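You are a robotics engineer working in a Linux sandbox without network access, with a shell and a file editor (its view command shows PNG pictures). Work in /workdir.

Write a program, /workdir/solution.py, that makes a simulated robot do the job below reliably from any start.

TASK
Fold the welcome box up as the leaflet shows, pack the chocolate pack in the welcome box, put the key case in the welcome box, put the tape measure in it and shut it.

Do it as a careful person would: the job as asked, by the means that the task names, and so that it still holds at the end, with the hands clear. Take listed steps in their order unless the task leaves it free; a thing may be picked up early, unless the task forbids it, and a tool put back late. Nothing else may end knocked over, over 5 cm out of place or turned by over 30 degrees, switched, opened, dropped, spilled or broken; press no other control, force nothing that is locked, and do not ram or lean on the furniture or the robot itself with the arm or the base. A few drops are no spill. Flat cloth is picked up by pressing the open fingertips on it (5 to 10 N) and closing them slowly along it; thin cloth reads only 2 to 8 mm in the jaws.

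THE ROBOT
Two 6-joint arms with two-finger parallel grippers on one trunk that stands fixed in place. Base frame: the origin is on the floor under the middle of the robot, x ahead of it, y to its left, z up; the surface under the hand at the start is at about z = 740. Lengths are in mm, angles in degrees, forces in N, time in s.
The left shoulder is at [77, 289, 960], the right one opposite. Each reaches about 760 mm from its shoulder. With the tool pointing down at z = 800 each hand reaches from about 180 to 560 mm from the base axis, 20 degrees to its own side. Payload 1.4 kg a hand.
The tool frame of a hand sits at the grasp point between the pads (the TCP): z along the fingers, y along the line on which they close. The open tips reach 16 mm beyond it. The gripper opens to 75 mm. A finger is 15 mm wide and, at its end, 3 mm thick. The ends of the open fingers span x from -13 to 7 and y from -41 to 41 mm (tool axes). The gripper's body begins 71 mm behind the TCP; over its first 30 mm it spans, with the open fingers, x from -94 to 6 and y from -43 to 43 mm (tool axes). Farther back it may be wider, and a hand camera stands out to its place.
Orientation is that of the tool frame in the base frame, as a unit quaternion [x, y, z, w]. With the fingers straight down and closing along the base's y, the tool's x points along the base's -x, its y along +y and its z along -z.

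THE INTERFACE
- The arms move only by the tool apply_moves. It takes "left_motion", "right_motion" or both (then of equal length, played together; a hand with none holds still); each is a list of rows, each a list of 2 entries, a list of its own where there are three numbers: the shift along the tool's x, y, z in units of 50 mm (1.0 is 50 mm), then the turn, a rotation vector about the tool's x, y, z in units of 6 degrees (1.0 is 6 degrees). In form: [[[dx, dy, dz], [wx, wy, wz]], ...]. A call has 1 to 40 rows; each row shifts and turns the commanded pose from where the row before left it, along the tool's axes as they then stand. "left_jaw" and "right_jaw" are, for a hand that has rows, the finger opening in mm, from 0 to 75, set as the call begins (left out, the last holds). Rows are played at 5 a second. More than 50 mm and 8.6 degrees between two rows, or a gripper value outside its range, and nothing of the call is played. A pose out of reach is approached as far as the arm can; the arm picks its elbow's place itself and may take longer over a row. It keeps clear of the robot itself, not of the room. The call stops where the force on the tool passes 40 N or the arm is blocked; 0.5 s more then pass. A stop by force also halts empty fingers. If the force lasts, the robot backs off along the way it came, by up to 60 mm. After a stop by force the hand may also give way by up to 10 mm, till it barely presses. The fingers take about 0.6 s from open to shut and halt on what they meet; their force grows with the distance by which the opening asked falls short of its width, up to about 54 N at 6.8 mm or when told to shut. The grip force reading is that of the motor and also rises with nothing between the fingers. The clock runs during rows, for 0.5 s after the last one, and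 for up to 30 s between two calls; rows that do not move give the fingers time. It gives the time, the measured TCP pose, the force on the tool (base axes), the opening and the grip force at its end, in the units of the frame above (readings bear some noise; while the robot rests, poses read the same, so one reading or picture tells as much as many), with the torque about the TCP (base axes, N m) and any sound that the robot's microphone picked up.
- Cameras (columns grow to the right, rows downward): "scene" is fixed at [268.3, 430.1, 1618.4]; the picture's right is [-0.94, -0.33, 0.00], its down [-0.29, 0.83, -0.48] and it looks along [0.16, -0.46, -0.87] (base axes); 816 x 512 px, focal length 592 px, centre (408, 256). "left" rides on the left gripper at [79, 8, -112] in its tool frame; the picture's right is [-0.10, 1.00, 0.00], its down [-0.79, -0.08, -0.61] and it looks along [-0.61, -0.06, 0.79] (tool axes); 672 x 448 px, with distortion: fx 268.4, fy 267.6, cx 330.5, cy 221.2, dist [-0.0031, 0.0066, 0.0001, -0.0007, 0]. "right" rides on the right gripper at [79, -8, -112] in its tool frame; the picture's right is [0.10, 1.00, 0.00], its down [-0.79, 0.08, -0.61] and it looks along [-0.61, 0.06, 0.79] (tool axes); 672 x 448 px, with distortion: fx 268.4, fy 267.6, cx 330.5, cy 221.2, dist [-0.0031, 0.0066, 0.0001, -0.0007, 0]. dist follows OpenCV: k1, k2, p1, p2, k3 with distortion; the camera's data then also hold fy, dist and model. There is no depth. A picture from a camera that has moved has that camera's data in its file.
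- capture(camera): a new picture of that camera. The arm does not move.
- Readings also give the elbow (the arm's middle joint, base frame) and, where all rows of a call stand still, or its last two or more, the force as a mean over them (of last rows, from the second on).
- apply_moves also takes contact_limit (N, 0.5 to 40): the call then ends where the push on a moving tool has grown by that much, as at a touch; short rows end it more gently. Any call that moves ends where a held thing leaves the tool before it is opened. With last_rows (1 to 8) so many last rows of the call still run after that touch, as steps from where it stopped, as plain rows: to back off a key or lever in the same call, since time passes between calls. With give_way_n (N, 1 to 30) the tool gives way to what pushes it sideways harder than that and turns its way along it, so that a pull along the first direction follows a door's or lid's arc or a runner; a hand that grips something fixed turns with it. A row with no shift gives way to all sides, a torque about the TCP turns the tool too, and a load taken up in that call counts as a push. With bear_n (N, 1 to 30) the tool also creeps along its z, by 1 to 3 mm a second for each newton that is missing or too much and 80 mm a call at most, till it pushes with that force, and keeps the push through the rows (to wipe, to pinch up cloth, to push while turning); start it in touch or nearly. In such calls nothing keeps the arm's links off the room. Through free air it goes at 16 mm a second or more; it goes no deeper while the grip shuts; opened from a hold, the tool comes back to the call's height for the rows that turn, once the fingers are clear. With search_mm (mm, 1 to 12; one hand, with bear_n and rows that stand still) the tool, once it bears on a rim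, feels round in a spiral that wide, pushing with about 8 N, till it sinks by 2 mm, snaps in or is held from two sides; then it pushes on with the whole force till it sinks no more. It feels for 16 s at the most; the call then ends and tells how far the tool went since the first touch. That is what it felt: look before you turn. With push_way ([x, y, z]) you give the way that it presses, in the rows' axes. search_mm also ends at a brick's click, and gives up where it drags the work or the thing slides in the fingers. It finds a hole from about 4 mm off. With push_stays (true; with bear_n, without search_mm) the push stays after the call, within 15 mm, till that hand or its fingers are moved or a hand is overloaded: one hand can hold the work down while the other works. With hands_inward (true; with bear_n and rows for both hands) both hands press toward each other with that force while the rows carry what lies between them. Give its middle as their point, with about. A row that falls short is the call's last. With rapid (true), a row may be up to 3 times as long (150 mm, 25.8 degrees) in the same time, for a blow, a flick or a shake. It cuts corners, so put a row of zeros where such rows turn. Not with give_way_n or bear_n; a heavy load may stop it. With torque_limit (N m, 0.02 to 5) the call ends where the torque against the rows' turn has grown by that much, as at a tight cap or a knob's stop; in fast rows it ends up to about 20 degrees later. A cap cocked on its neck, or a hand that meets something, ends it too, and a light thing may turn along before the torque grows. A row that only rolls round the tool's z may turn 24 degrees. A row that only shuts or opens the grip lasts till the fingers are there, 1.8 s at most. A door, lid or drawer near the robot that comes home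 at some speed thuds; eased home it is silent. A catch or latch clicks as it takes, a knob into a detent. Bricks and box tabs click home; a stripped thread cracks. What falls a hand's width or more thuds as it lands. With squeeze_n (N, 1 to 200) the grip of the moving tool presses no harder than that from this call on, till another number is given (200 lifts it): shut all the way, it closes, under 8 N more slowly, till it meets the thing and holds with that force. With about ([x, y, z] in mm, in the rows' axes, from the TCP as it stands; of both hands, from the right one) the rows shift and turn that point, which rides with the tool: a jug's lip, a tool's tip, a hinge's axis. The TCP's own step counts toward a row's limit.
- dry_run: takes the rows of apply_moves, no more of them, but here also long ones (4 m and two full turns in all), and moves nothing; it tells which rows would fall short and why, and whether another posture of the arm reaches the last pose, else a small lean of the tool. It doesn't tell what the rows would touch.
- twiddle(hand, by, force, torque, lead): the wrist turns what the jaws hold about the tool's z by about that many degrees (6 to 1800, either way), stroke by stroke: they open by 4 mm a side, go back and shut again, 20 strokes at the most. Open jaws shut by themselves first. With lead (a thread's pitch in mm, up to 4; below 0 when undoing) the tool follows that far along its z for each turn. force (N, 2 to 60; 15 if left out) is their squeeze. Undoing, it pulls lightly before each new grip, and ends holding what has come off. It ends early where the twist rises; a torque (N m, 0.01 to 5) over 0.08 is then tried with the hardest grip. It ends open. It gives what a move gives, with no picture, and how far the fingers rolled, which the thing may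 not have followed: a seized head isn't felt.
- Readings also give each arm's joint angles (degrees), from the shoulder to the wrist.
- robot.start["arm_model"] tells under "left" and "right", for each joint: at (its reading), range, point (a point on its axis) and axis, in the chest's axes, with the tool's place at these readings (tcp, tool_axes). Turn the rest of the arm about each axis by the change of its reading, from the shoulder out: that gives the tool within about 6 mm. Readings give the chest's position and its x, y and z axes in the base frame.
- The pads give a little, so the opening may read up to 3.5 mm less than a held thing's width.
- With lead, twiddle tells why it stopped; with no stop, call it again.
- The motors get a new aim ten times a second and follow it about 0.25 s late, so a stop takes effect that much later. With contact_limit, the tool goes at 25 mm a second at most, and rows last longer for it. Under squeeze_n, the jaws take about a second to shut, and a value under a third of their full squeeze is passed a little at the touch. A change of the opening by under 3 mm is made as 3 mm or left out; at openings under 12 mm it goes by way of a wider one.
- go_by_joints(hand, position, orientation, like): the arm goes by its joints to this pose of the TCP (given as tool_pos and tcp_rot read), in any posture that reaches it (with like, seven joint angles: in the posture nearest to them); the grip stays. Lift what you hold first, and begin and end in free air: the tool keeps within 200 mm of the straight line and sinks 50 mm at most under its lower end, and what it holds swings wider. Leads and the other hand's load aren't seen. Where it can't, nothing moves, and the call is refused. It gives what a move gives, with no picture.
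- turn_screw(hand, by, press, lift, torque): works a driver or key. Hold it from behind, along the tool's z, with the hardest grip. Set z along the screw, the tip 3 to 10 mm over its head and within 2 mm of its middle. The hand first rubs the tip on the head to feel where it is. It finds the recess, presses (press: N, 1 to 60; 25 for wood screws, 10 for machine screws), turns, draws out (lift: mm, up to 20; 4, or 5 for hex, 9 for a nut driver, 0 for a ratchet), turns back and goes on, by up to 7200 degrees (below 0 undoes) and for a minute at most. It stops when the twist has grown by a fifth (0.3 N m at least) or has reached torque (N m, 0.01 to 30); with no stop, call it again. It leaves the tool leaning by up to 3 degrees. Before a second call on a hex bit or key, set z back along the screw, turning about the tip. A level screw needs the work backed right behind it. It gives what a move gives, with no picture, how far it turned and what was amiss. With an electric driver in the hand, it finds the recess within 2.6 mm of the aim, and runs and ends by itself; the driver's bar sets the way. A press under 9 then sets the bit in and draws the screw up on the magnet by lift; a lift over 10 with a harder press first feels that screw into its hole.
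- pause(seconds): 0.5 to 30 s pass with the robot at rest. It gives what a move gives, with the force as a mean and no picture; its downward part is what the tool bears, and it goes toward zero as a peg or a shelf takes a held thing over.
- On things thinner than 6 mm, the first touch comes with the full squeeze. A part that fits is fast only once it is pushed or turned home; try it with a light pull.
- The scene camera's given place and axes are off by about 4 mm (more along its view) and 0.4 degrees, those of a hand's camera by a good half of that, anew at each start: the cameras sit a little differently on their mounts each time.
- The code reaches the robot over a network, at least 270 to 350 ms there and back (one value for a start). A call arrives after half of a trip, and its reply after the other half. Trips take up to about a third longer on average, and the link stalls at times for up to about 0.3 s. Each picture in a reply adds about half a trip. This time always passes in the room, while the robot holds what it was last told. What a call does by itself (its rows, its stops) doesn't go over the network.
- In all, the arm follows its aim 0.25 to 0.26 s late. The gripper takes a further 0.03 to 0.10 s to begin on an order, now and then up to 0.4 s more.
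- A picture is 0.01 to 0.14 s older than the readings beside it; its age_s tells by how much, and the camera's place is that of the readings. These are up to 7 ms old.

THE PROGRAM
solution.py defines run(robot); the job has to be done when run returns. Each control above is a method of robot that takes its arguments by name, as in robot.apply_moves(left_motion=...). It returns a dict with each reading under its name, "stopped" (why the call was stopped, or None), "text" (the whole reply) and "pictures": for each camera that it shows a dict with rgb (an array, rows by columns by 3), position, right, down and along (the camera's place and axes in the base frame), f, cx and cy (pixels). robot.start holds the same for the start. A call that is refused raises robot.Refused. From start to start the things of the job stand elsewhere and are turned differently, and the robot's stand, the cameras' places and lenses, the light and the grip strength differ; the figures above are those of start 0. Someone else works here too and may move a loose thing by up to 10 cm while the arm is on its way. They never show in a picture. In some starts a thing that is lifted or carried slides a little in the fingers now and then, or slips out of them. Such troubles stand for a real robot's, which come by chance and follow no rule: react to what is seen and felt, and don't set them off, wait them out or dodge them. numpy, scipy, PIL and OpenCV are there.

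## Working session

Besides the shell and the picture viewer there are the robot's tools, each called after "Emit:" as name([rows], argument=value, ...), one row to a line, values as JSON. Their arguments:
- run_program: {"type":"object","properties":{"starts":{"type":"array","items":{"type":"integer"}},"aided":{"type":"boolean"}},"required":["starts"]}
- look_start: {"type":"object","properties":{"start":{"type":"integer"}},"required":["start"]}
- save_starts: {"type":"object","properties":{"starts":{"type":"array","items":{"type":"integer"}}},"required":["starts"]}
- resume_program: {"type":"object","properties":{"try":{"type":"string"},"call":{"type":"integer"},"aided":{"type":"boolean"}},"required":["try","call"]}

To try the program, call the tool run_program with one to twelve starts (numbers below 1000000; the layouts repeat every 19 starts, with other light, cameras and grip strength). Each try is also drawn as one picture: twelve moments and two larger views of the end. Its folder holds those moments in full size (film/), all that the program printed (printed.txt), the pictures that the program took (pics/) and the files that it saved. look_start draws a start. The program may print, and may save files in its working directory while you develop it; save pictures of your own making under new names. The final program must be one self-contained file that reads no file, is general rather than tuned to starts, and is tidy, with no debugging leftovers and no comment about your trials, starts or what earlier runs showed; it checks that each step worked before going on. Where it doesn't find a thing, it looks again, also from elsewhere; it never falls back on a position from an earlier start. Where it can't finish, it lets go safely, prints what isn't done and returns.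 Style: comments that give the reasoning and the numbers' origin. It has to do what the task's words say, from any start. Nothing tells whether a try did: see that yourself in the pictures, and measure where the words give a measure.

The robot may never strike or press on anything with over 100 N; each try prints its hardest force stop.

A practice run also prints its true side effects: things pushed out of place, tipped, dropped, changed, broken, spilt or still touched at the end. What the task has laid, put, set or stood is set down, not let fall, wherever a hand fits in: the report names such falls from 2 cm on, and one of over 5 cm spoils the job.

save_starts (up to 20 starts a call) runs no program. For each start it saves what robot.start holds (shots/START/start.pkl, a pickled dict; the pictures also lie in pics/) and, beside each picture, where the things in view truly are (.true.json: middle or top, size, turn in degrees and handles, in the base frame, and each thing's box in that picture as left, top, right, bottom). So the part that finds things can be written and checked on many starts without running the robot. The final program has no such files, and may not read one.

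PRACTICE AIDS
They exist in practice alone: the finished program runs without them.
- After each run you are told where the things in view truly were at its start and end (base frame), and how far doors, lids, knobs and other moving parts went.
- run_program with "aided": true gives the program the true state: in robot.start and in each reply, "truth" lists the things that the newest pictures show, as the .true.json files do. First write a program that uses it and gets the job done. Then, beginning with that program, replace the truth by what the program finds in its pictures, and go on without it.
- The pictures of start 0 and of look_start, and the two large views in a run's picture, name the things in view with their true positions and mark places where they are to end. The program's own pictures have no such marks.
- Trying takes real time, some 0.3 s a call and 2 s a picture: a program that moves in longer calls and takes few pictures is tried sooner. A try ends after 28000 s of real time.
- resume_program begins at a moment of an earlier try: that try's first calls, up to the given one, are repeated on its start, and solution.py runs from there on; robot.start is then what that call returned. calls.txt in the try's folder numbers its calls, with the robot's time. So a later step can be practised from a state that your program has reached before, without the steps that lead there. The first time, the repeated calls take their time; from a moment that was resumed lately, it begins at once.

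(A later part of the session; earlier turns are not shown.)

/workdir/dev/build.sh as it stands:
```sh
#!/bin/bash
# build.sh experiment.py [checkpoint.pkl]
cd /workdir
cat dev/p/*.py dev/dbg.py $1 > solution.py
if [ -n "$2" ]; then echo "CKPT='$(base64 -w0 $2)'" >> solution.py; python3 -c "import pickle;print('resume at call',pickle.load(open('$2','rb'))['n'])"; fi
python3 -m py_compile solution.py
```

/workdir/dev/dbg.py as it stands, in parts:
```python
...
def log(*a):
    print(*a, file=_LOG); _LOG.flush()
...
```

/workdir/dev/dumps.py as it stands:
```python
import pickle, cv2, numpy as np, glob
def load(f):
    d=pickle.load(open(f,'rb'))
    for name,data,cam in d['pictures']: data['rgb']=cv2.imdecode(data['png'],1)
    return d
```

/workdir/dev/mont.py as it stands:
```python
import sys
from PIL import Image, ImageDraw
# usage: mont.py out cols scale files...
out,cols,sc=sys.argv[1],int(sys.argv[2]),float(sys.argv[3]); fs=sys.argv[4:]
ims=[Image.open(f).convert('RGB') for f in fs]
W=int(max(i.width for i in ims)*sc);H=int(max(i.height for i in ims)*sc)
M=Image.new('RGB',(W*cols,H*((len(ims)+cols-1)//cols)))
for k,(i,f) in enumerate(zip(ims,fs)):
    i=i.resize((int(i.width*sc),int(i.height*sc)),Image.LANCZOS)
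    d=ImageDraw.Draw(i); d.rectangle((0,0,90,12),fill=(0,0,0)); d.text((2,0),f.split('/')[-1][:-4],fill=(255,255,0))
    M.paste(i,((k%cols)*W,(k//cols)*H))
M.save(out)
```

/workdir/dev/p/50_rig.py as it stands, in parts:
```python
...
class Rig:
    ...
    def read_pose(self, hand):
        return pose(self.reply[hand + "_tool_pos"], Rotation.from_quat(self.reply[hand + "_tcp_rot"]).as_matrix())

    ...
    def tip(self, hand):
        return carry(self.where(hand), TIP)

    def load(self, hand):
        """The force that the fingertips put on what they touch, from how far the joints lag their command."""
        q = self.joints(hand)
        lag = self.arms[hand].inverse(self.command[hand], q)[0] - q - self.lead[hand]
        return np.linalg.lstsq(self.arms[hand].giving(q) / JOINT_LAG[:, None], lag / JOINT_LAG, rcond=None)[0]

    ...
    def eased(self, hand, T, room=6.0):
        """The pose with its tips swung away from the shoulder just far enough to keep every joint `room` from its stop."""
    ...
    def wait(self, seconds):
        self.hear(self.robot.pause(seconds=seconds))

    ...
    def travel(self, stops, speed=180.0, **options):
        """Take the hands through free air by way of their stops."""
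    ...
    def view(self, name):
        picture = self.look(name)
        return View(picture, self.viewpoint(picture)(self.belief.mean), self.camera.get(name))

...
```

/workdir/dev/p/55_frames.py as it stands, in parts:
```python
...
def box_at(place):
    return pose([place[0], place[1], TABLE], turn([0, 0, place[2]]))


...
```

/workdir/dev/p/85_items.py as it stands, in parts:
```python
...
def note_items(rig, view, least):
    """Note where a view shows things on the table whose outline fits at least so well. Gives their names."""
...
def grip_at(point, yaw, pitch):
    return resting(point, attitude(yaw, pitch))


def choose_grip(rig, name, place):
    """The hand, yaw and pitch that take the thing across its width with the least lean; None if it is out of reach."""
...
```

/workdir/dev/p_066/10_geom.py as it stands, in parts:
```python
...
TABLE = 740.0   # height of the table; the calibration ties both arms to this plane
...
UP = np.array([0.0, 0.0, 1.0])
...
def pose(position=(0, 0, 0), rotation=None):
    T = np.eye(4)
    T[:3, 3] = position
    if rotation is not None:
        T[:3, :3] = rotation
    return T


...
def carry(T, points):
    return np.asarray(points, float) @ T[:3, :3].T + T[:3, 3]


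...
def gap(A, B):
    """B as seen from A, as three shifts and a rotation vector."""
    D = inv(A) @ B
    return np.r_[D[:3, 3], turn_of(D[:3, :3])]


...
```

```bash
cd /workdir; for s in 0 3 8; do echo "== $s"; grep -v "^sight\|camera shift" runs/066_start$s/log.txt | grep ">>\|seen\|SNAG\|STOP\|click\|squeezed\|roll 150\|raised" | sed -E 's/ (L|R)(fe|be)=[-0-9]+//g; s/ t0$//; s/,74[12] / /' | cut -c1-150 | awk '/rolling/{f=1} f' | head -32; done
```

```text
== 0
>> rolling the left side wall
#273 roll 150 L (-6,85,31) d(-2,-3,-2) F(2.2,-0.9,-5.3) H(-1,-1,19) | F=86 B=85 Lo=90 Lt=93 Li=55 box 419,5 y-1
#278 squeezed 17.6 L (23,94,21) d(-5,-5,0) F(1.8,0.7,-8.0) H(0,0,8) | F=86 B=85 Lo=89 Lt=77 Li=94 box 425,3 y-4
#281 squeezed 18.0 L (21,93,18) d(-7,-6,-3) F(1.2,1.0,-9.8) H(-1,-1,10) | F=86 B=85 Lo=89 Lt=77 Li=94 box 425,3 y-4
#284 squeezed 18.0 L (19,93,14) d(-9,-6,-7) F(-0.1,1.7,-12.0) H(-1,0,9) | F=86 B=85 Lo=89 Lt=76 Li=94 box 425,3 y-4
#287 squeezed 17.6 L (15,93,11) d(-13,-6,-10) F(-0.0,2.0,-16.0) H(0,0,8) | F=86 B=85 Lo=89 Lt=76 Li=95 box 425,3 y-4
#299 seen 4v q0.91 err (0.3,-0.5,-0.1) Lbe-11 Lt+13 Li-10 Rt+4 | lid=-3 tuck=-1 Lo=52 Lt=54 Li=56 Rw=10 box 424,3 y-4
>> rolling the left side wall
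#306 raised L (-8,85,83) d(-4,-2,-1) F(-0.4,-1.2,0.5) H(0,-1,18) | F=86 B=84 Lo=90 Lt=54 Li=56 box 424,3 y-4
#311 roll 150 L (-13,87,25) d(-9,-1,-8) F(0.5,-0.2,-1.3) H(-1,-1,21) | F=85 B=84 Lo=88 Lt=76 Li=78 box 424,3 y-4
   #314 STOPPED stopped in row 2 (left hand): the held thing left the tool; the commanded pose is now the measured one [0.2, -0.7, 1.0] [-0.9, -0.1, 0
#317 squeezed 16.6 L (23,95,19) d(-5,-4,-2) F(-0.9,1.1,-4.6) H(1,0,9) | F=85 B=84 Lo=89 Lt=74 Li=98 box 428,1 y-6
#320 squeezed 16.6 L (22,94,16) d(-6,-5,-5) F(-1.8,1.6,-6.4) H(1,2,9) | F=85 B=84 Lo=89 Lt=74 Li=98 box 428,1 y-6
#323 squeezed 16.6 L (20,94,14) d(-8,-5,-7) F(-1.7,1.8,-10.0) H(1,1,8) | F=85 B=84 Lo=89 Lt=74 Li=98 box 428,1 y-6
#326 squeezed 16.6 L (16,93,11) d(-12,-6,-10) F(-1.2,1.9,-14.5) H(1,0,8) | F=85 B=84 Lo=89 Lt=74 Li=98 box 428,2 y-6
#340 seen 4v q0.93 err (-0.5,-0.9,0.0) Lfe-4 Lbe-9 Lt+12 Li-9 Rt+4 | lid=-3 tuck=-1 Lo=52 Lt=53 Li=58 Rw=10 box 428,2 y-6
>> rolling the left side wall
#347 raised L (-7,85,85) d(-3,-2,1) F(0.4,-2.2,0.0) H(0,-1,20) | F=85 B=84 Lo=90 Lt=53 Li=58 box 428,2 y-6
#352 roll 150 L (-12,87,27) d(-8,-1,-7) F(-1.6,-0.0,2.2) H(-1,-1,20) | F=85 B=84 Lo=88 Lt=75 Li=79 box 428,2 y-6
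#357 squeezed 15.5 L (26,95,22) d(-2,-4,1) F(-1.3,0.8,-4.2) H(0,1,9) | F=85 B=84 Lo=89 Lt=73 Li=99 box 430,0 y-8
#360 squeezed 15.5 L (24,95,19) d(-4,-4,-2) F(-1.5,1.1,-7.2) H(0,0,10) | F=85 B=84 Lo=89 Lt=73 Li=100 box 430,0 y-8
#363 squeezed 15.5 L (21,94,14) d(-7,-5,-7) F(-3.9,2.1,-8.3) H(2,-1,10) | F=85 B=84 Lo=90 Lt=73 Li=100 box 430,0 y-7
   #365 STOPPED stopped in row 1 (left hand): the arm was blocked; the commanded pose is now the measured one [0.8, -0.6, 0.4] [1.0, 0.1, 0.1]
SNAG stopped in row 1 (left hand): the arm was blocked; the commanded pose is now the measured one
#377 seen 4v q0.95 err (-0.2,-0.9,0.0) Lfe-4 Lbe-9 Lt+12 Li-9 Rt+3 | lid=-3 tuck=-1 Lo=52 Lt=52 Li=60 Rw=10 box 430,2 y-8
>> setting the box straight
#387 seen 2v q0.94 err (0.3,0.8,-0.6) Lfe-4 Lbe-11 Lt+13 Li-10 Rt+4 | Lo=52 Lt=52 Li=60 Rw=10 box 419,-1 y0
>> rolling the left side wall
#393 raised L (-5,84,86) d(-1,-2,2) F(0.1,-1.8,-0.2) H(-1,-1,20) | F=83 B=82 Lo=90 Lt=52 Li=60 box 419,-1 y0
#398 roll 150 L (-12,87,27) d(-8,-1,-6) F(-0.6,0.1,0.3) H(-1,-1,20) | F=83 B=83 Lo=88 Lt=73 Li=80 box 419,-1 y0
   #401 STOPPED stopped in row 2 (left hand): the held thing left the tool; the commanded pose is now the measured one [0.2, -0.2, -0.1] [0.3, -0.3, 0
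#404 squeezed 16.2 L (26,94,22) d(-2,-5,1) F(-0.1,0.9,-6.2) H(0,0,8) | F=84 B=83 Lo=89 Lt=75 Li=97 box 422,-2 y-2
== 3
>> rolling the left side wall
#240 roll 150 L (-2,88,35) d(2,0,2) F(-0.5,-1.2,-1.0) H(-1,-1,20) | F=87 B=86 Lo=90 Lt=98 Li=46 box 437,7 y0
   #243 STOPPED stopped in row 2 (left hand): the held thing left the tool; the commanded pose is now the measured one [-0.4, -0.2, 0.2] [-0.1, -0.4, 
#246 squeezed 16.5 L (22,98,16) d(-6,-1,-5) F(-1.5,0.7,-3.5) H(1,0,9) | F=86 B=85 Lo=90 Lt=74 Li=99 box 445,6 y-3
#249 squeezed 16.5 L (21,98,16) d(-7,-1,-5) F(-1.5,0.8,-6.5) H(0,0,9) | F=86 B=85 Lo=90 Lt=74 Li=99 box 445,6 y-3
#252 squeezed 16.2 L (20,99,15) d(-8,0,-6) F(-1.3,0.7,-10.7) H(0,0,9) | F=86 B=85 Lo=89 Lt=74 Li=99 box 445,6 y-3
#255 squeezed 16.2 L (18,101,13) d(-10,2,-8) F(-1.7,0.6,-14.0) H(1,0,9) | F=86 B=85 Lo=89 Lt=74 Li=99 box 445,6 y-3
#269 seen 4v q0.92 err (-3.6,-0.2,0.3) Lfe-4 Lbe-21 Lt+11 Li-8 | lid=-3 tuck=-1 Lo=52 Lt=55 Li=55 Rw=10 box 445,6 y-3
>> rolling the left side wall
#276 raised L (-7,86,84) d(-3,0,0) F(0.5,-2.8,-0.5) H(-1,-1,19) | F=86 B=85 Lo=90 Lt=55 Li=55 box 445,6 y-3
#281 roll 150 L (-12,89,26) d(-8,1,-8) F(-0.6,-0.4,-0.1) H(0,-1,21) | F=86 B=85 Lo=88 Lt=76 Li=75 box 445,6 y-3
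#286 squeezed 16.2 L (26,98,21) d(-2,-1,0) F(0.9,0.1,-8.0) H(-1,0,9) | F=86 B=84 Lo=89 Lt=75 Li=97 box 447,5 y-5
#289 squeezed 16.2 L (25,98,18) d(-3,-1,-3) F(-0.8,0.4,-8.6) H(-1,0,10) | F=86 B=84 Lo=89 Lt=74 Li=98 box 447,5 y-5
#292 squeezed 16.5 L (23,98,15) d(-5,-1,-6) F(-1.3,0.6,-11.7) H(-1,0,8) | F=86 B=84 Lo=90 Lt=74 Li=98 box 447,5 y-5
#295 squeezed 16.2 L (21,99,14) d(-7,0,-7) F(-1.4,0.6,-15.4) H(0,0,9) | F=86 B=84 Lo=89 Lt=74 Li=98 box 447,5 y-5
#307 seen 4v q0.92 err (-2.7,-0.2,0.7) Lfe-8 Lbe-13 Lt+9 Li-6 | lid=-3 tuck=-1 Lo=52 Lt=55 Li=55 Rw=10 box 447,5 y-5
>> rolling the left side wall
#314 raised L (-7,86,83) d(-3,0,-1) F(-0.3,-2.5,-0.7) H(-1,-1,19) | F=86 B=84 Lo=90 Lt=55 Li=55 box 447,5 y-5
#319 roll 150 L (-12,89,24) d(-8,1,-9) F(0.6,-0.5,-2.8) H(-2,-1,19) | F=86 B=84 Lo=88 Lt=76 Li=77 box 447,5 y-5
#324 squeezed 17.2 L (22,98,19) d(-6,-1,-2) F(1.4,0.2,-8.4) H(0,0,9) | F=86 B=84 Lo=89 Lt=76 Li=95 box 450,4 y-6
#327 squeezed 17.5 L (21,99,16) d(-7,0,-5) F(-1.2,0.6,-7.8) H(1,0,10) | F=86 B=84 Lo=89 Lt=76 Li=95 box 450,4 y-6
#330 squeezed 17.2 L (20,99,15) d(-8,0,-6) F(-1.0,0.6,-11.7) H(0,0,8) | F=86 B=84 Lo=89 Lt=76 Li=96 box 450,4 y-6
#333 squeezed 17.2 L (18,100,13) d(-10,1,-8) F(-0.9,0.5,-15.5) H(0,-1,8) | F=86 B=84 Lo=89 Lt=76 Li=96 box 450,4 y-6
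#345 seen 4v q0.92 err (-3.2,-0.1,0.4) Lfe-10 Lbe-12 Lt+8 Li-5 | lid=-3 tuck=-1 Lo=52 Lt=55 Li=55 Rw=10 box 450,4 y-6
>> rolling the left side wall
#352 raised L (-7,86,85) d(-3,-1,0) F(-0.1,-2.3,-0.0) H(-1,-2,21) | F=86 B=84 Lo=90 Lt=55 Li=55 box 450,4 y-6
#357 roll 150 L (-14,89,25) d(-10,1,-8) F(0.7,-0.6,-2.3) H(0,-2,20) | F=86 B=84 Lo=88 Lt=77 Li=76 box 450,4 y-6
   #360 STOPPED stopped in row 2 (left hand): the held thing left the tool; the commanded pose is now the measured one [0.1, 0.4, -1.5] [-0.1, 0.5, 0.
#363 squeezed 16.8 L (23,96,19) d(-5,-3,-2) F(1.4,0.5,-9.0) H(1,0,11) | F=86 B=84 Lo=89 Lt=75 Li=97 box 453,2 y-8
#366 squeezed 16.5 L (23,98,17) d(-5,-1,-4) F(-0.0,0.5,-9.6) H(0,0,11) | F=86 B=84 Lo=89 Lt=75 Li=97 box 453,2 y-8
#369 squeezed 16.5 L (21,98,15) d(-7,-1,-6) F(-0.6,0.5,-12.4) H(1,0,10) | F=86 B=84 Lo=89 Lt=74 Li=98 box 453,2 y-8
#372 squeezed 16.5 L (18,100,13) d(-10,1,-8) F(-0.9,0.4,-15.7) H(1,1,11) | F=86 B=84 Lo=89 Lt=74 Li=98 box 453,2 y-8
== 8
>> rolling the left side wall
#230 roll 150 L (-2,87,33) d(2,-2,-0) F(-1.8,-0.4,-0.6) H(0,0,19) | F=85 B=85 Lo=90 Lt=96 Li=52 box 412,5 y0
   #233 STOPPED stopped in row 2 (left hand): the held thing left the tool; the commanded pose is now the measured one [0.5, 0.7, 0.3] [1.2, 0.3, 0.0]
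#236 squeezed 9.4 L (22,97,19) d(-6,-2,-2) F(0.2,0.6,-5.6) H(2,0,11) | F=85 B=85 Lo=90 Lt=71 Li=109 box 420,1 y-3
   #237 ['heard: click, click']
#247 seen 2v q0.95 err (-0.3,-0.3,-0.7)  | Lo=90 Lt=89 Li=90 Rw=10 box 420,1 y-3
>> bending the lid back
#259 seen 2v q0.96 err (0.6,0.7,-0.7)  | Lo=90 Lt=89 Li=90 Rw=10 box 420,1 y-3
>> rolling the right side wall
#288 roll 150 R (-1,-90,36) d(3,-2,3) F(-0.5,1.3,-2.7) H(0,0,18) | F=88 Lo=90 Lt=89 Li=90 Ro=90 Rt=100 Ri=47 box 420,0 y-3
   #291 STOPPED stopped in row 2 (right hand): the held thing left the tool; the commanded pose is now the measured one [-0.2, -0.5, 0.5] [0.2, -0.3, 
   #291 ['heard: click, click']
#294 squeezed 9.4 R (19,-98,14) d(-9,1,-7) F(-2.0,-1.5,-1.9) H(2,1,9) | F=88 Lo=90 Lt=89 Li=90 Ro=90 Rt=82 Ri=98 box 435,6 y0
#305 seen 2v q0.96 err (0.8,-1.2,-0.5) Rt+7 Ri-8 | Lo=90 Lt=89 Li=90 Ro=90 Rt=82 Ri=97 Rw=10 box 434,6 y0
>> packing the chocolate pack
#324 seen 2v q0.95 err (1.2,-0.7,-0.5) Rt+7 Ri-8 | Lo=90 Lt=89 Li=90 Ro=90 Rt=82 Ri=97 Rw=10 box 434,6 y0
>> packing the key case
#342 seen 2v q0.95 err (1.1,-0.0,-0.4) Rt+7 Ri-8 | Lo=90 Lt=89 Li=90 Ro=90 Rt=82 Ri=97 Rw=10 box 434,6 y0
>> packing the tape measure
SNAG an arm fell short of its pose
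#356 seen 2v q0.95 err (0.5,-1.2,-0.5) Rt+7 Ri-8 | Lo=90 Lt=89 Li=90 Ro=90 Rt=82 Ri=97 Rw=10 box 434,6 y0
>> packing the tape measure
SNAG an arm fell short of its pose
#378 seen 2v q0.95 err (0.9,-1.4,-0.6) Rt+7 Ri-8 | tuck=-1 Lo=90 Lt=89 Li=90 Ro=90 Rt=82 Ri=97 Rw=10 box 434,6 y0
>> packing the tape measure
SNAG an arm fell short of its pose
#402 seen 2v q0.95 err (0.9,-1.0,-0.5) Rt+7 Ri-8 | tuck=-1 Lo=90 Lt=89 Li=90 Ro=90 Rt=82 Ri=97 Rw=10 box 434,6 y0
>> packing the tape measure
SNAG an arm fell short of its pose
#425 seen 2v q0.95 err (1.0,-1.2,-0.5) Rt+7 Ri-8 | tuck=-1 Lo=90 Lt=89 Li=90 Ro=90 Rt=82 Ri=97 Rw=10 box 434,6 y0
>> packing the tape measure
SNAG an arm fell short of its pose
```

```bash
cd /workdir; for d in 061_start5 061_start1 062_start1 063_start1 064_start1 065_start1; do echo "== $d"; grep "STOP\|click\|squeez\|roll 150\|press\|lock\|open" runs/$d/log.txt | sed -E 's/ (L|R)(fe|be)=[-0-9]+//g; s/ t0$//; s/,74[12] / /; s/; the commanded pose is now the measured one//' | cut -c1-140 | head -22; done; sed -n '/^def lock_side/,/^# ---/p' runs/061_start5/solution.py
```

```text
== 061_start5
#218 roll 150 L (-3,88,36) d(1,0,3) F(1.6,-1.7,-4.2) H(1,1,18) | F=86 B=86 Lo=90 Lt=98 Li=47 box 411,6 y-1
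   #222 STOPPED stopped in row 1 (left hand): the held thing left the tool [0.4, 0.5, 0.3] [-0.1, -0.1, -0.2]
   #222 ['heard: click, click']
#224 squeezed 8.8 L (16,100,14) d(-12,1,-7) F(-0.3,0.7,-8.8) H(1,0,19) | F=88 B=88 Lo=90 Lt=91 Li=89 box 420,2 y-4
#227 pressed L (12,102,8) d(-16,2,-11) F(-1.6,1.2,-15.4) H(1,1,18) | F=88 B=88 Lo=90 Lt=91 Li=88 box 420,2 y-4
>> opening the lid
#279 roll 150 R (-4,-87,35) d(0,1,1) F(0.9,0.9,-5.1) H(0,0,19) | F=88 Lo=90 Lt=91 Li=88 Ro=90 Rt=99 Ri=47 box 421,1 y-4
   #283 STOPPED stopped in row 3 (right hand): the held thing left the tool [-0.2, 0.6, 0.4] [-0.5, 0.0, 0.1]
#285 squeezed 8.8 R (16,-99,14) d(-12,0,-7) F(-0.3,-1.1,-8.3) H(1,-1,18) | F=88 Lo=90 Lt=91 Li=88 Ro=90 Rt=72 Ri=108 box 426,4 y-2
   #288 ['heard: click, click']
#288 pressed R (11,-100,6) d(-17,0,-13) F(-1.5,-1.9,-13.3) H(2,-1,17) | F=89 Lo=90 Lt=91 Li=89 Ro=90 Rt=90 Ri=90 box 426,4 y-2
#400 pressed L (-44,15,61) d(-2,5,-7) F(-2.4,2.6,-7.9) R (66,-13,55) d(-1,-3,-3) F(-0.2,0.1,0.7) | F=89 B=91 lid=91 tuck=88 Lo=90 Lt=91 Li=8
== 061_start1
#219 roll 150 L (-4,88,33) d(0,0,0) F(0.6,-1.1,-3.8) H(1,0,19) | F=86 B=85 Lo=90 Lt=93 Li=54 box 409,-1 y0
   #221 STOPPED stopped in row 1 (right hand): the force on the tool passed its limit at 40 N (the readings are from after the stop) [-0.7, 
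#241 roll 150 L (-9,88,28) d(-5,0,-5) F(-0.6,-0.3,0.3) H(1,2,17) | F=84 B=84 Lo=88 Lt=79 Li=74 box 401,-3 y6
   #245 STOPPED stopped in row 1 (left hand): the held thing left the tool [0.0, 0.2, -0.8] [0.5, 0.1, -0.7]
#247 squeezed 8.8 L (20,98,17) d(-8,-1,-4) F(-1.6,1.4,-7.6) H(2,2,16) | F=84 B=84 Lo=90 Lt=71 Li=109 box 402,-4 y6
#250 pressed L (14,96,11) d(-14,-4,-8) F(-4.9,2.9,-6.7) H(2,1,15) | F=84 B=84 Lo=90 Lt=70 Li=109 box 402,-4 y6
   #270 STOPPED stopped in row 1 (right hand): the force on the tool passed its limit at 40 N (the readings are from after the stop) [-0.5, 
== 062_start1
#219 roll 150 L (-3,89,32) d(1,1,-1) F(-2.0,-0.5,-0.6) H(0,0,18) | F=86 B=85 Lo=90 Lt=95 Li=53 box 410,0 y0
== 063_start1
   #222 STOPPED stopped in row 2 (left hand): the held thing left the tool [0.0, -1.7, -0.1] [-0.5, 0.2, 1.1]
   #224 STOPPED stopped in row 2 (left hand): the held thing left the tool [-0.3, 0.1, -0.9] [0.2, 0.5, 0.6]
   #227 ['heard: click, click']
== 064_start1
== 065_start1
   #266 ['heard: click, click']
#266 open L (23,101,17) d(-5,2,-4) F(-2.2,0.6,-0.5) | F=88 B=88 lid=-1 Lo=90 Lt=85 Li=94 box 402,-2 y5
def lock_side(rig, hand):
    """Squeeze the doubled side wall and press it down, which seats the inner wall's two tabs in the floor."""
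    clicks = rig.clicks
    rig.move({hand: astride(rig, hand, 92, 28)}, 60, jaws={hand: 28}, push={hand: np.zeros(3)})
    rig.move({hand: astride(rig, hand, 98, 26)}, 60, jaws={hand: 17}, wait=2)
    rig.move({hand: astride(rig, hand, 99, 21)}, push={hand: -12 * UP})
    for opening in (12, 8):
        rig.move({}, jaws={hand: opening}, wait=4)
    state(rig, 'squeezed %.1f' % rig.width(hand), [hand])  # dev
    rig.move({}, push={hand: np.zeros(3)})
    rig.move({}, jaws={hand: 24}, wait=2)
    rig.move({hand: astride(rig, hand, 100, 19)}, push={hand: -20 * UP})
    state(rig, 'pressed', [hand])  # dev
    rig.move({}, push={hand: np.zeros(3)})
    rig.move({hand: [astride(rig, hand, 100, 45), inbox(rig, hand, (10, 105, 110), 0, 30)]}, 100)
    rig.locked[hand] += rig.clicks - clicks


# ---------------------------------------------------------------- the things to be packed
```

```bash
cd /workdir; for d in 063_start1 064_start1 065_start1; do echo "== $d"; cat runs/$d/log.txt | sed -E 's/ (L|R)(fe|be)=[-0-9]+//g; s/ t0$//; s/,74[12] / /; s/; the commanded pose is now the measured one//' | cut -c1-150 | tail -22; done; cat dev/e28.py; grep -n "inner wall\|wall top\|outer wall" runs/066_start3/printed.txt | head
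```

```text
== 063_start1
   #222 STOPPED stopped in row 2 (left hand): the held thing left the tool [0.0, -1.7, -0.1] [-0.5, 0.2, 1.1]
#223 22 L (24,94,25) d(-4,-1,-2) F(0.1,0.5,1.0) H(2,0,9) | F=86 B=86 Lo=89 Lt=79 Li=88 box 417,-5 y-3
      [-0.2, -0.6, -0.2] [0.0, -0.02, -0.03] 22.1 0.0
   #224 STOPPED stopped in row 2 (left hand): the held thing left the tool [-0.3, 0.1, -0.9] [0.2, 0.5, 0.6]
#225 17 L (27,99,26) d(-1,1,-0) F(-0.9,0.3,1.3) H(0,0,10) | F=86 B=86 Lo=90 Lt=69 Li=109 box 418,-6 y-3
      [0.2, -0.1, 0.9] [0.0, 0.03, -0.03] 16.7 0.0
#226 6N L (22,99,19) d(-6,0,-2) F(-0.1,0.4,-3.9) H(2,1,7) | F=86 B=86 Lo=90 Lt=69 Li=109 box 418,-6 y-3
      [-1.0, 0.6, 9.8] [-0.04, 0.36, 0.0] 16.7 0.2
   #227 ['heard: click, click']
#227 12 L (22,98,17) d(-6,-1,-4) F(-0.8,0.9,-2.9) H(1,1,8) | F=88 B=88 Lo=90 Lt=83 Li=97 box 418,-6 y-3
      [-0.7, 0.3, 8.5] [-0.05, 0.41, 0.02] 11.7 0.0
#228 8 L (22,97,17) d(-6,-2,-4) F(-0.7,0.9,-3.0) H(2,2,8) | F=88 B=88 Lo=90 Lt=83 Li=97 box 418,-5 y-3
      [-0.2, -0.5, 6.9] [0.07, 0.05, -0.15] 9.7 11.1
#229 18 L (21,96,17) d(-7,-3,-4) F(-0.6,1.0,-2.9) H(1,1,7) | F=88 B=88 Lo=90 Lt=84 Li=96 box 418,-5 y-3
      [1.2, -1.7, 6.2] [0.07, 0.34, 0.08] 17.5 0.1
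#230 10N L (21,96,16) d(-7,-3,-5) F(-1.4,1.4,-5.6) H(2,1,7) | F=88 B=88 Lo=90 Lt=84 Li=96 box 418,-5 y-3
      [0.3, 0.0, 12.2] [0.08, 0.63, 0.05] 17.6 0.1
#232 b L (21,96,16) d(-7,-3,-5) F(-1.4,1.4,-5.6) R (-5,-60,3) d(0,-3,-2) F(-1.1,-0.5,-6.1) H(2,1,7) | F=88 B=88 Lo=90 Lt=84 Li=96 box 418,-5 y-3
end F=88 B=88 Lo=90 Lt=84 Li=96 box 418,-5 y-3 t0 t 538.4
== 064_start1
(array([ 39.4,  36.2,  90.2,  51.7,  91. , -47. ]), np.float64(36.32176632653193)) (array([ 39.3,  33.5,  86. ,  58.5,  91. , -47. ]), np.float64(29.5
#264 over L (-8,96,83) d(2,-2,3) F(-0.1,0.1,-0.9) | F=84 B=84 lid=-1 tuck=-1 Lo=90 Lt=69 Li=109 box 402,-4 y6
      [0.6, 1.5, 0.0] [0.02, 0.03, -0.01] 0.0 37.8
#265 on L (-10,98,72) d(0,0,0) F(0.1,0.2,-0.9) | F=84 B=84 lid=-1 tuck=-1 Lo=90 Lt=70 Li=109 box 402,-4 y6
      [-0.5, -0.6, 2.5] [-0.03, 0.03, 0.03] 0.0 38.3
#266 5N L (-11,97,72) d(-1,-1,-0) F(0.2,0.3,-6.1) | F=84 B=84 lid=-1 tuck=-1 Lo=90 Lt=70 Li=109 box 402,-4 y6
      [0.6, 0.2, 6.2] [-0.01, 0.04, -0.01] 0.0 39.0
#267 10N L (-10,98,71) d(0,0,-1) F(-0.2,-0.1,-8.8) | F=84 B=84 lid=-1 tuck=-1 Lo=90 Lt=70 Li=109 box 402,-4 y6
      [1.0, -0.3, 10.1] [0.0, 0.02, -0.04] 0.0 39.1
#268 15N L (-12,97,70) d(-2,-1,-2) F(-0.0,0.4,-14.6) | F=84 B=84 lid=-1 tuck=-1 Lo=90 Lt=70 Li=109 box 402,-4 y6
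      [1.5, -0.8, 15.8] [-0.01, 0.02, 0.01] 0.0 38.5
#269 20N L (-12,96,69) d(-2,-2,-3) F(0.1,0.5,-19.9) | F=84 B=84 lid=-1 tuck=-1 Lo=90 Lt=70 Li=109 box 402,-4 y6
      [1.7, -0.7, 20.5] [0.05, 0.03, 0.0] 0.0 38.6
#270 25N L (-13,99,68) d(-3,1,-4) F(-0.4,0.1,-22.7) | F=84 B=84 lid=-1 tuck=-1 Lo=90 Lt=70 Li=109 box 402,-4 y6
      [0.2, -0.9, 25.4] [0.03, -0.02, 0.0] 0.0 38.7
#273 b L (-13,99,68) d(-3,1,-4) F(-0.4,0.1,-22.7) R (-96,-223,241) d(0,0,0) F(0.0,0.0,-0.0) | F=84 B=84 lid=-1 tuck=-1 Lo=90 Lt=70 Li=109 box 402,-4 y
end F=84 B=84 lid=-1 tuck=-1 Lo=90 Lt=70 Li=109 box 402,-4 y6 t0 t 612.0
== 065_start1
#261 over L (28,100,26) d(0,1,-1) F(-0.1,0.1,-0.3) | F=84 B=84 lid=-1 Lo=90 Lt=69 Li=109 box 402,-4 y6
      [-0.1, 0.1, 0.9] 29.5 0.0 [89.9, 69.3, 109.4]
#262 6N L (23,102,18) d(-5,3,-3) F(-1.2,0.3,-2.3) | F=84 B=84 lid=-1 Lo=90 Lt=70 Li=109 box 402,-4 y6
      [-3.7, 0.9, 11.8] 17.6 1.0 [89.9, 69.6, 109.1]
#263 shut L (23,102,18) d(-5,3,-3) F(-2.3,0.7,-0.6) | F=84 B=84 lid=-1 Lo=90 Lt=73 Li=107 box 402,-4 y6
      [-1.7, 1.5, 8.3] 9.2 7.4 [89.9, 72.8, 107.3]
#264 shut L (23,102,18) d(-5,3,-3) F(-2.4,0.7,-0.6) | F=84 B=84 lid=-1 Lo=90 Lt=73 Li=107 box 402,-4 y6
      [-2.2, -0.5, 9.0] 9.2 8.0 [89.8, 73.2, 106.9]
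#265 shut L (23,102,18) d(-5,3,-3) F(-2.4,0.7,-0.6) | F=84 B=84 lid=-1 Lo=90 Lt=74 Li=106 box 402,-4 y6
      [-1.6, -0.2, 8.3] 9.2 7.7 [89.8, 73.7, 106.4]
   #266 ['heard: click, click']
#266 open L (23,101,17) d(-5,2,-4) F(-2.2,0.6,-0.5) | F=88 B=88 lid=-1 Lo=90 Lt=85 Li=94 box 402,-2 y5
      [-1.2, -0.4, 7.6] 15.1 0.1 [89.6, 85.3, 94.1]
end F=88 B=88 lid=-1 Lo=90 Lt=85 Li=94 box 402,-2 y5 t0 t 611.4
def job(rig):
    hand, other = HANDS
    def st(l):
        state(rig, l, [hand]); a = true_angles(rig); log('     ', rig.reply['left_force'], rig.width(hand), rig.reply['left_grip_force'], [a.get('left ' + k) for k in ('outer', 'top', 'inner')])
    rig.travel({hand: astride(rig, hand, 96, 105)}, jaws={hand: 30})
    rig.move({hand: astride(rig, hand, 99, 27)}, 80); st('over')
    rig.move({hand: astride(rig, hand, 99, 21)}, jaws={hand: 17}, push={hand: -6 * UP}); st('6N')
    for k in range(4):
        rig.move({}, jaws={hand: 0}, squeeze_n=5, wait=1); st('shut')
        rig.move({}, jaws={hand: 0}, wait=2); st('shut')
        rig.move({}, jaws={hand: 0}, wait=4); st('shut')
        if rig.clicks >= 2: break
        rig.move({}, jaws={hand: 15}, wait=2); st('open')
        if rig.clicks >= 2: break
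```

```bash
cd /workdir; grep -v "^sight\|camera shift" runs/066_start0/log.txt | cut -c1-170 | sed -n '1,42p'; echo; grep -v "^sight" runs/066_start8/log.txt | awk '/packing the tape/{f++} f==1' | cut -c1-700 | head; grep -n "^\s*8[0-9]\b\|^\s*7[0-9]\b" runs/066_start0/calls.txt | cut -c1-200 | head -30
```

```text
blank [374. -16. -24.] 1.1357689471625507
gauge [-8.9  2.9  0.5]
   #39 left chocolate pack fit 0.90 at (387,-329,159) err (-5,6,0)
   #39 left key case fit 0.88 at (329,264,45) err (1,2,0)
   #40 scene chocolate pack fit 0.96 at (392,-335,159) err (0,0,0)
   #40 scene tape measure fit 0.91 at (569,120,-1) err (1,-1,0)
>> moving the chocolate pack aside
   #42 right chocolate pack fit 0.97 at (392,-334,160) err (0,1,1)
#48 grip 50.0 5.9 R (133,-269,1) d(-4,-1,-3) F(-0.3,-0.2,2.2) |  box 377,-37,741 y-23 t0
#54 down R (178,-374,1) d(-2,0,-1) F(-0.1,0.1,0.6) |  box 377,-37,741 y-23 t0
   #58 right chocolate pack fit 0.97 at (395,-446,5) err (0,-1,-1)
   #58 right tape measure fit 0.76 at (566,115,-5) err (-1,-5,-4)
>> moving the key case aside
   #60 left key case fit 0.78 at (322,258,45) err (-6,-5,0)
   #60 left tape measure fit 0.86 at (561,120,66) err (-7,-1,-23)
#64 grip 47.5 14.6 L (-157,252,2) d(-3,0,-2) F(-0.3,-0.2,1.8) |  box 377,-37,741 y-23 t0
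#69 down L (-213,330,2) d(-2,-1,-0) F(-0.0,-0.3,1.6) |  box 377,-37,741 y-23 t0
   #73 left key case fit 0.90 at (305,350,162) err (-1,0,0)
   #73 left tape measure fit 0.54 at (563,124,72) err (-4,3,-17)
>> moving the tape measure aside
   #75 left tape measure fit 0.52 at (635,95,14) err (68,-26,16)
   #77 left tape measure fit 0.77 at (607,105,-4) err (40,-15,-2)
   #78 STOPPED stopped in row 12 (left hand): the force on the tool passed its limit at 64 N (the readings are from after the stop); the commanded pose is now the measure
SNAG stopped in row 12 (left hand): the force on the tool passed its limit at 64 N (the readings are from after the stop); the commanded pose is now the measured one
   #83 left tape measure fit 0.85 at (583,116,-4) err (16,-5,-3)
>> moving the tape measure aside
   #85 left tape measure fit 0.89 at (572,120,-1) err (5,-1,0)
#91 grip 51.5 15.6 L (129,221,4) d(-1,0,-1) F(0.5,-0.0,0.1) |  box 377,-37,741 y-23 t0
#95 down L (0,356,4) d(-3,-2,1) F(0.3,0.3,-0.8) |  box 377,-37,741 y-23 t0
   #99 left tape measure fit 0.90 at (504,296,60) err (1,-1,-0)
>> turning the blank
#105 in L (-69,157,-1) d(-7,6,-1) F(0.6,-1.1,-2.4) R (63,-165,-1) d(1,-14,-1) F(-1.0,2.6,-0.7) |  box 377,-37,742 y-23 t0
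#106 there L (-64,158,1) d(-7,-2,-2) F(1.1,0.8,-3.9) R (64,-158,-1) d(15,-9,-1) F(-1.4,0.5,-2.2) |  box 403,-4,742 y-87 t0
#112 seen 2v q0.98 err (-0.1,0.1,0.1)  |  box 403,-4,742 y-87 t0
>> folding the back wall up
#122 thrust R (286,-1,3) d(-2,-1,1) F(-7.7,-0.1,-1.1) H(1,2,17) |  box 403,-4,741 y-87 t0
#123 lifted R (251,-1,125) d(-4,-1,-0) F(-6.2,0.2,-0.9) H(1,0,17) | B=11 lid=23 tuck=7 box 403,-4,741 y-87 t0
#125 let go R (311,-1,127) d(2,-1,-1) F(-0.7,0.2,-0.9) H(2,0,18) |  box 403,-4,741 y-87 t0
#127 under R (273,0,36) d(2,0,-0) F(-0.9,0.2,-0.4) H(2,-1,16) | lid=8 box 403,-4,741 y-87 t0
#128 pinch 2.2 R (275,0,41) d(-5,0,7) F(0.6,-0.9,-1.5) H(2,-1,17) | lid=10 tuck=20 box 403,-4,741 y-87 t0
#129 swung L (-14,-3,-4) d(-2,-3,-7) F(0.1,0.2,-18.0) R (43,-2,221) d(7,-2,-3) F(-2.9,0.0,4.6) H(2,-1,16) | F=1 B=87 lid=12 tuck=-10 box 403,-5,742 y-87 t0
#135 behind L (-14,-3,-4) d(-3,-3,-7) F(-0.6,-0.0,-18.4) R (108,-1,24) d(-1,-1,-1) F(1.0,-1.5,-0.3) H(2,-3,18) | F=1 B=44 lid=9 box 403,-5,741 y-87 t0

>> packing the tape measure
   #344 left tape measure fit 0.87 at (268,328,-3) err (3,1,6)
   #348 ["left hand out of reach, approached as far as the arm can: row 1 (row 1: the arm would meet the robot's body; short by 5.0 mm and 0.0 degrees)"]
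SNAG an arm fell short of its pose
#356 seen 2v q0.95 err (0.5,-1.2,-0.5) Rt+7 Ri-8 | Lbe=90 Lo=90 Lt=89 Li=90 Rfe=90 Rbe=90 Ro=90 Rt=82 Ri=97 Rw=10 box 434,6,741 y0 t0
inside tape measure [0.03, 0.02] {'name': 'tape measure', 'centre': [275.0, 328.0, 748.0], 'size': [52.0, 52.0, 16.0], 'yaw': 81.0, 'tilt': 0, 'foot_top_z': [740.0, 756.0]}
   #362 scene tape measure fit 0.46 at (834,-289,81) err (569,-617,-0)
   #364 left tape measure fit 0.89 at (267,326,-9) err (2,-1,-0)
70:70 130.3 s apply_moves
71:71 132.4 s apply_moves
72:72 133.9 s apply_moves
73:73 134.3 s capture
74:74 139.4 s apply_moves
75:75 139.8 s capture
76:76 142.2 s apply_moves
77:77 143.1 s capture
78:78 146.7 s apply_moves
79:79 147.8 s apply_moves
80:80 149.4 s apply_moves
81:81 153.4 s apply_moves
82:82 156.1 s apply_moves
83:83 156.4 s capture
84:84 160.4 s apply_moves
85:85 160.8 s capture
86:86 162.2 s apply_moves
87:87 163.3 s apply_moves
88:88 164.3 s apply_moves
89:89 165.4 s apply_moves
```

```bash
cd /workdir; ls runs/066_start0/pics | sed -n '1,200p' | tr '\n' ' ' | cut -c1-1500; ls runs/066_start0/film; grep "#7[3-9]\|#8[0-3]" runs/066_start0/log.txt | cut -c1-400
```

```text
000_left.json 000_left.png 000_right.json 000_right.png 000_scene.json 000_scene.png 005_scene.json 005_scene.png 007_left.json 007_left.png 010_left.json 010_left.png 012_left.json 012_left.png 015_left.json 015_left.png 017_left.json 017_left.png 020_left.json 020_left.png 022_left.json 022_left.png 025_left.json 025_left.png 029_right.json 029_right.png 031_right.json 031_right.png 034_right.json 034_right.png 036_right.json 036_right.png 039_right.json 039_right.png 041_right.json 041_right.png 044_right.json 044_right.png 046_right.json 046_right.png 049_left.json 049_left.png 050_scene.json 050_scene.png 053_right.json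 053_right.png 073_right.json 073_right.png 076_left.json 076_left.png 092_left.json 092_left.png 094_left.json 094_left.png 097_left.json 097_left.png 104_left.json 104_left.png 106_left.json 106_left.png 123_left.json 123_left.png 137_left.json 137_left.png 138_right.json 138_right.png 174_left.json 174_left.png 175_right.json 175_right.png 199_left.json 199_left.png 200_right.json 200_right.png 209_left.json 209_left.png 210_right.json 210_right.png 219_left.json 219_left.png 220_right.json 220_right.png 241_left.json 241_left.png 242_right.json 242_right.png 244_left.json 244_left.png 245_right.json 245_right.png 266_left.json 266_left.png 267_right.json 267_right.png 269_left.json 269_left.png 270_right.json 270_right.png 283_left.json 283_left.png 284_right.json 284_right.png 340_left.json 340_left.png 341_right.json 341_right.png 343_left.json 343_l
00_0s.png
01_36s.png
02_73s.png
03_96s.png
04_142s.png
05_203s.png
06_302s.png
07_431s.png
08_590s.png
09_695s.png
10_818s.png
11_908s.png
   #73 left key case fit 0.90 at (305,350,162) err (-1,0,0)
   #73 left tape measure fit 0.54 at (563,124,72) err (-4,3,-17)
   #75 left tape measure fit 0.52 at (635,95,14) err (68,-26,16)
   #77 left tape measure fit 0.77 at (607,105,-4) err (40,-15,-2)
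   #78 STOPPED stopped in row 12 (left hand): the force on the tool passed its limit at 64 N (the readings are from after the stop); the commanded pose is now the measured one [0.4, 0.7, -0.5] [0.6, 1.2, 0.7]
   #83 left tape measure fit 0.85 at (583,116,-4) err (16,-5,-3)
```

```bash
cd /workdir; python3 dev/mont.py /tmp/a.png 2 0.9 runs/066_start0/pics/094_left.png runs/066_start0/pics/097_left.png runs/066_start0/pics/104_left.png runs/066_start0/film/04_142s.png; cat runs/066_start0/pics/094_left.json | head -c 900
```

```text
{"position": [475.0, 157.3, 915.1], "right": [0.5269, 0.8468, 0.0728], "down": [0.468, -0.3605, 0.8069], "along": [0.7094, -0.391, -0.5863], "f": 268.4, "cx": 330.5, "cy": 221.2, "fy": 267.6, "dist": [-0.0031, 0.0066, 0.0001, -0.0007, 0], "model": "radial", "age_s": 0.038}
```

View /tmp/a.png

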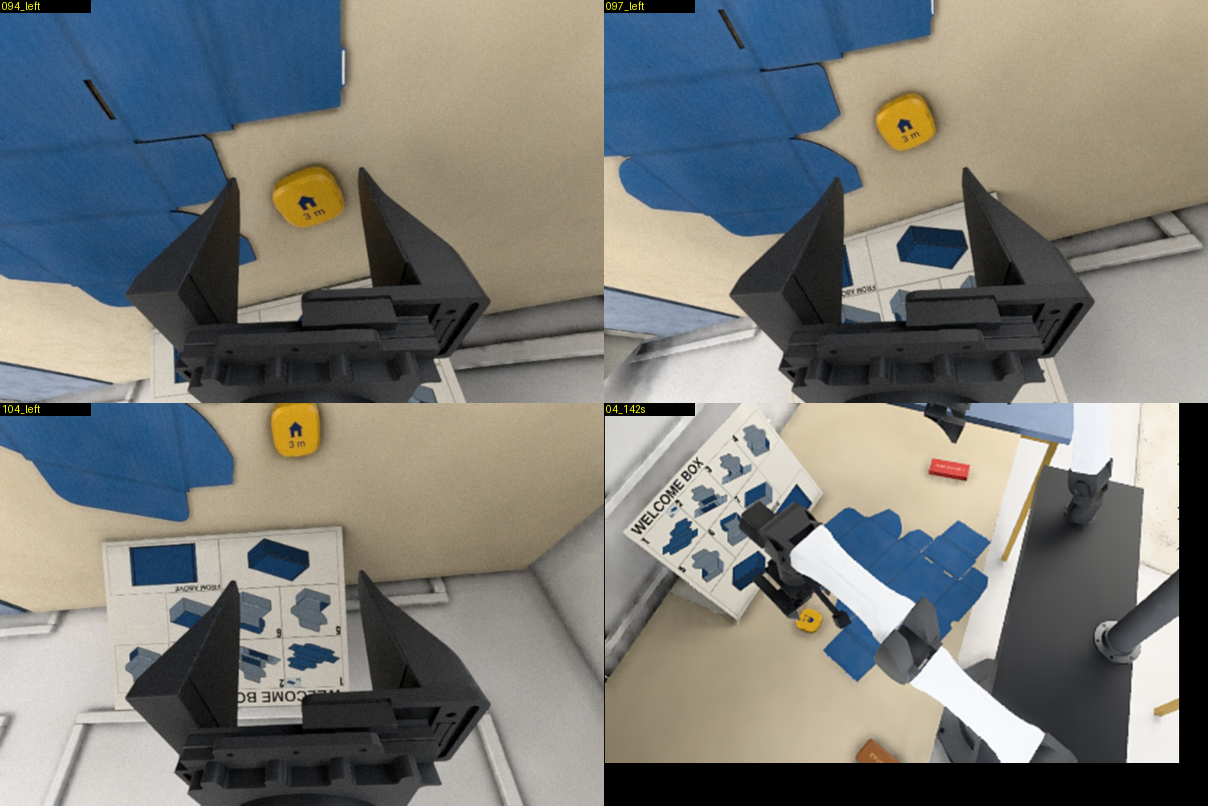

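```bash
cd /workdir; cat > /tmp/pnp.py <<'E'
exec(open('/workdir/dev/vt.py').read().split("if __name__")[0])
import json
B=box_at([377,-37,-23])
for f,px in (('094',[(111,110),(379,117),(230,150),(250,198),(152,158)]),):
    j=json.load(open('runs/066_start0/pics/%s_left.json'%f))
    P=carry(B,[(31,96.3,2.7),(53,245.5,2.7),(62.5,154.7,2.7),(110,154.7,2.7),(61,102,2.7)])
    K=np.array([[268.4,0,330.5],[0,267.6,221.2],[0,0,1]])
    ok,r,t=cv2.solvePnP(P,np.array(px,float),K,None,flags=cv2.SOLVEPNP_IPPE)
    R=cv2.Rodrigues(r)[0]; print('true cam',-R.T@t.ravel(),'along',np.round(R[2],2).tolist(),'given',j['position'],j['along'])
for f in '092 094 097 104 106 076'.split():
    j=json.load(open('runs/066_start0/pics/%s_left.json'%f)); print(f,j['position'],j['along'],j['age_s'])
E
python3 /tmp/pnp.py; sed -n '60,80p' runs/066_start0/calls.txt | tr '\n' ';'
```

```text
true cam [646.  105.3 360.8] along [0.53, 0.41, 0.74] given [475.0, 157.3, 915.1] [0.7094, -0.391, -0.5863]
092 [216.2, 393.0, 990.1] [0.7369, -0.2739, -0.6181] 0.045
094 [475.0, 157.3, 915.1] [0.7094, -0.391, -0.5863] 0.038
097 [466.6, 160.4, 978.8] [0.7471, -0.4048, -0.5273] 0.036
104 [437.6, 120.6, 1051.9] [0.9166, -0.1455, -0.3725] 0.031
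106 [467.2, 118.9, 887.2] [0.8783, -0.1461, -0.4552] 0.046
076 [253.2, 195.5, 910.4] [0.6442, 0.4697, -0.6037] 0.049
60 110.2 s capture;61 111.8 s apply_moves;62 112.8 s apply_moves;63 114.1 s apply_moves;64 119.4 s apply_moves;65 120.6 s apply_moves;66 124.8 s apply_moves;67 125.8 s apply_moves;68 126.9 s apply_moves;69 128.4 s apply_moves;70 130.3 s apply_moves;71 132.4 s apply_moves;72 133.9 s apply_moves;73 134.3 s capture;74 139.4 s apply_moves;75 139.8 s capture;76 142.2 s apply_moves;77 143.1 s capture;78 146.7 s apply_moves;79 147.8 s apply_moves;80 149.4 s apply_moves;
```

```bash
cd /workdir; python3 - <<'E'
import cv2
im=cv2.imread('runs/066_start0/film/04_142s.png'); print(im.shape)
h,w=im.shape[:2]
cv2.imwrite('/tmp/a.png',cv2.resize(im[int(.15*h):int(.8*h),int(.1*w):int(.65*w)],None,fx=3,fy=3,interpolation=cv2.INTER_CUBIC))
E
sed -i 's/ok,r,t=cv2.solvePnP(P,np.array(px,float),K,None,flags=cv2.SOLVEPNP_IPPE)/R0=np.array([j["right"],j["down"],j["along"]]); ok,r,t=cv2.solvePnP(P,np.array(px,float),K,None,cv2.Rodrigues(R0)[0],(-R0@j["position"]).reshape(3,1),True)/' /tmp/pnp.py; python3 /tmp/pnp.py | head -1
```

```text
(400, 640, 3)
true cam [439.  180.7 890.8] along [0.66, -0.36, -0.66] given [475.0, 157.3, 915.1] [0.7094, -0.391, -0.5863]
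```

View /tmp/a.png

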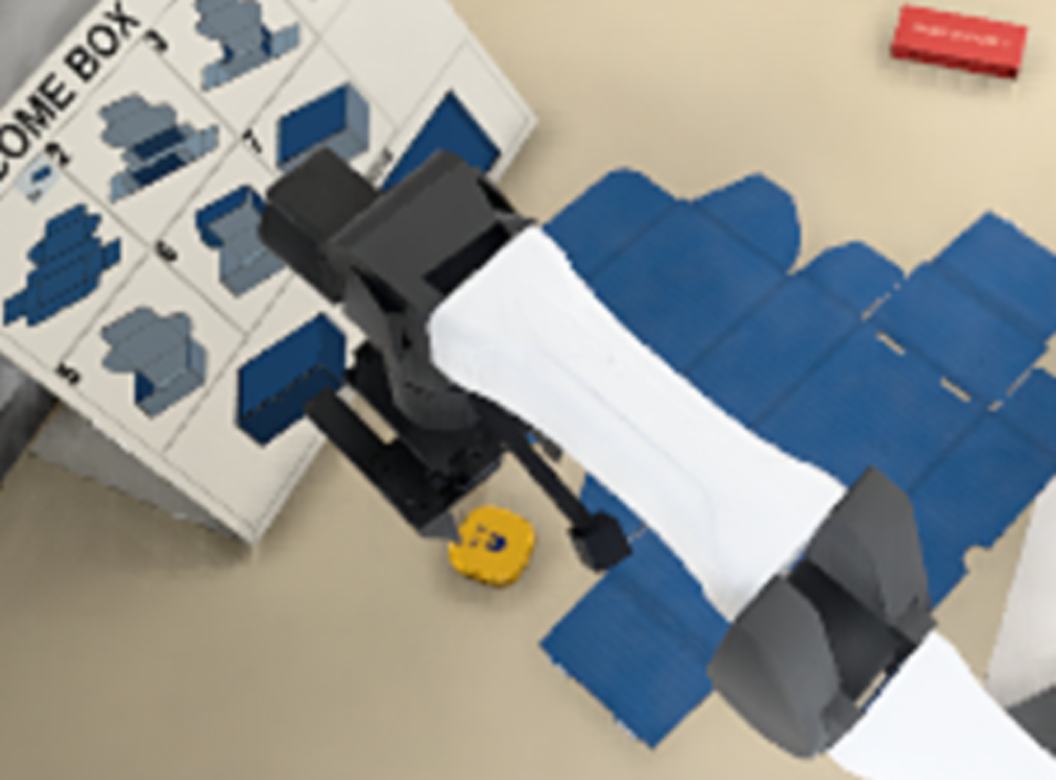

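```bash
cd /workdir; cat > dev/e29.py <<'E'
def job(rig):
    name = 'tape measure'; before = rig.items[name]
    hand, yaw, pitch = choose_grip(rig, name, before); log(before, hand, yaw, pitch)
    def st(l):
        log(l, 't', rig.reply['time_s'], 'tip', rig.tip(hand), 'cmd-read', gap(rig.command[hand], rig.read_pose(hand)), 'q', rig.reply['left_joint angles'], 'want', rig.wanted[hand], 'F', rig.reply['left_force'], rig.reply['left_torque'])
    st('begin')
    hover = grip_at([*before[:2], TABLE + 60], yaw, pitch)
    rig.travel({hand: [rig.eased(hand, pose(60 * UP) @ hover)] + [hover]}, jaws={hand: 75}, wait=1); st('hover')
    note_items(rig, rig.view(hand), 0.72)
    for k in range(3):
        rig.wait(0.5); st('wait'); note_items(rig, rig.view(hand), 0.72)
    rig.travel({hand: rig.eased(hand, pose(120 * UP) @ hover)}); st('up')
    note_items(rig, rig.view(hand), 0.72)
    for k in range(2):
        rig.wait(0.5); st('wait'); note_items(rig, rig.view(hand), 0.72)
E
cat dev/stub.py dev/e29.py > /tmp/e.py; dev/build.sh /tmp/e.py runs/066_start0/ck_073.pkl
```

```text
resume at call 73
```

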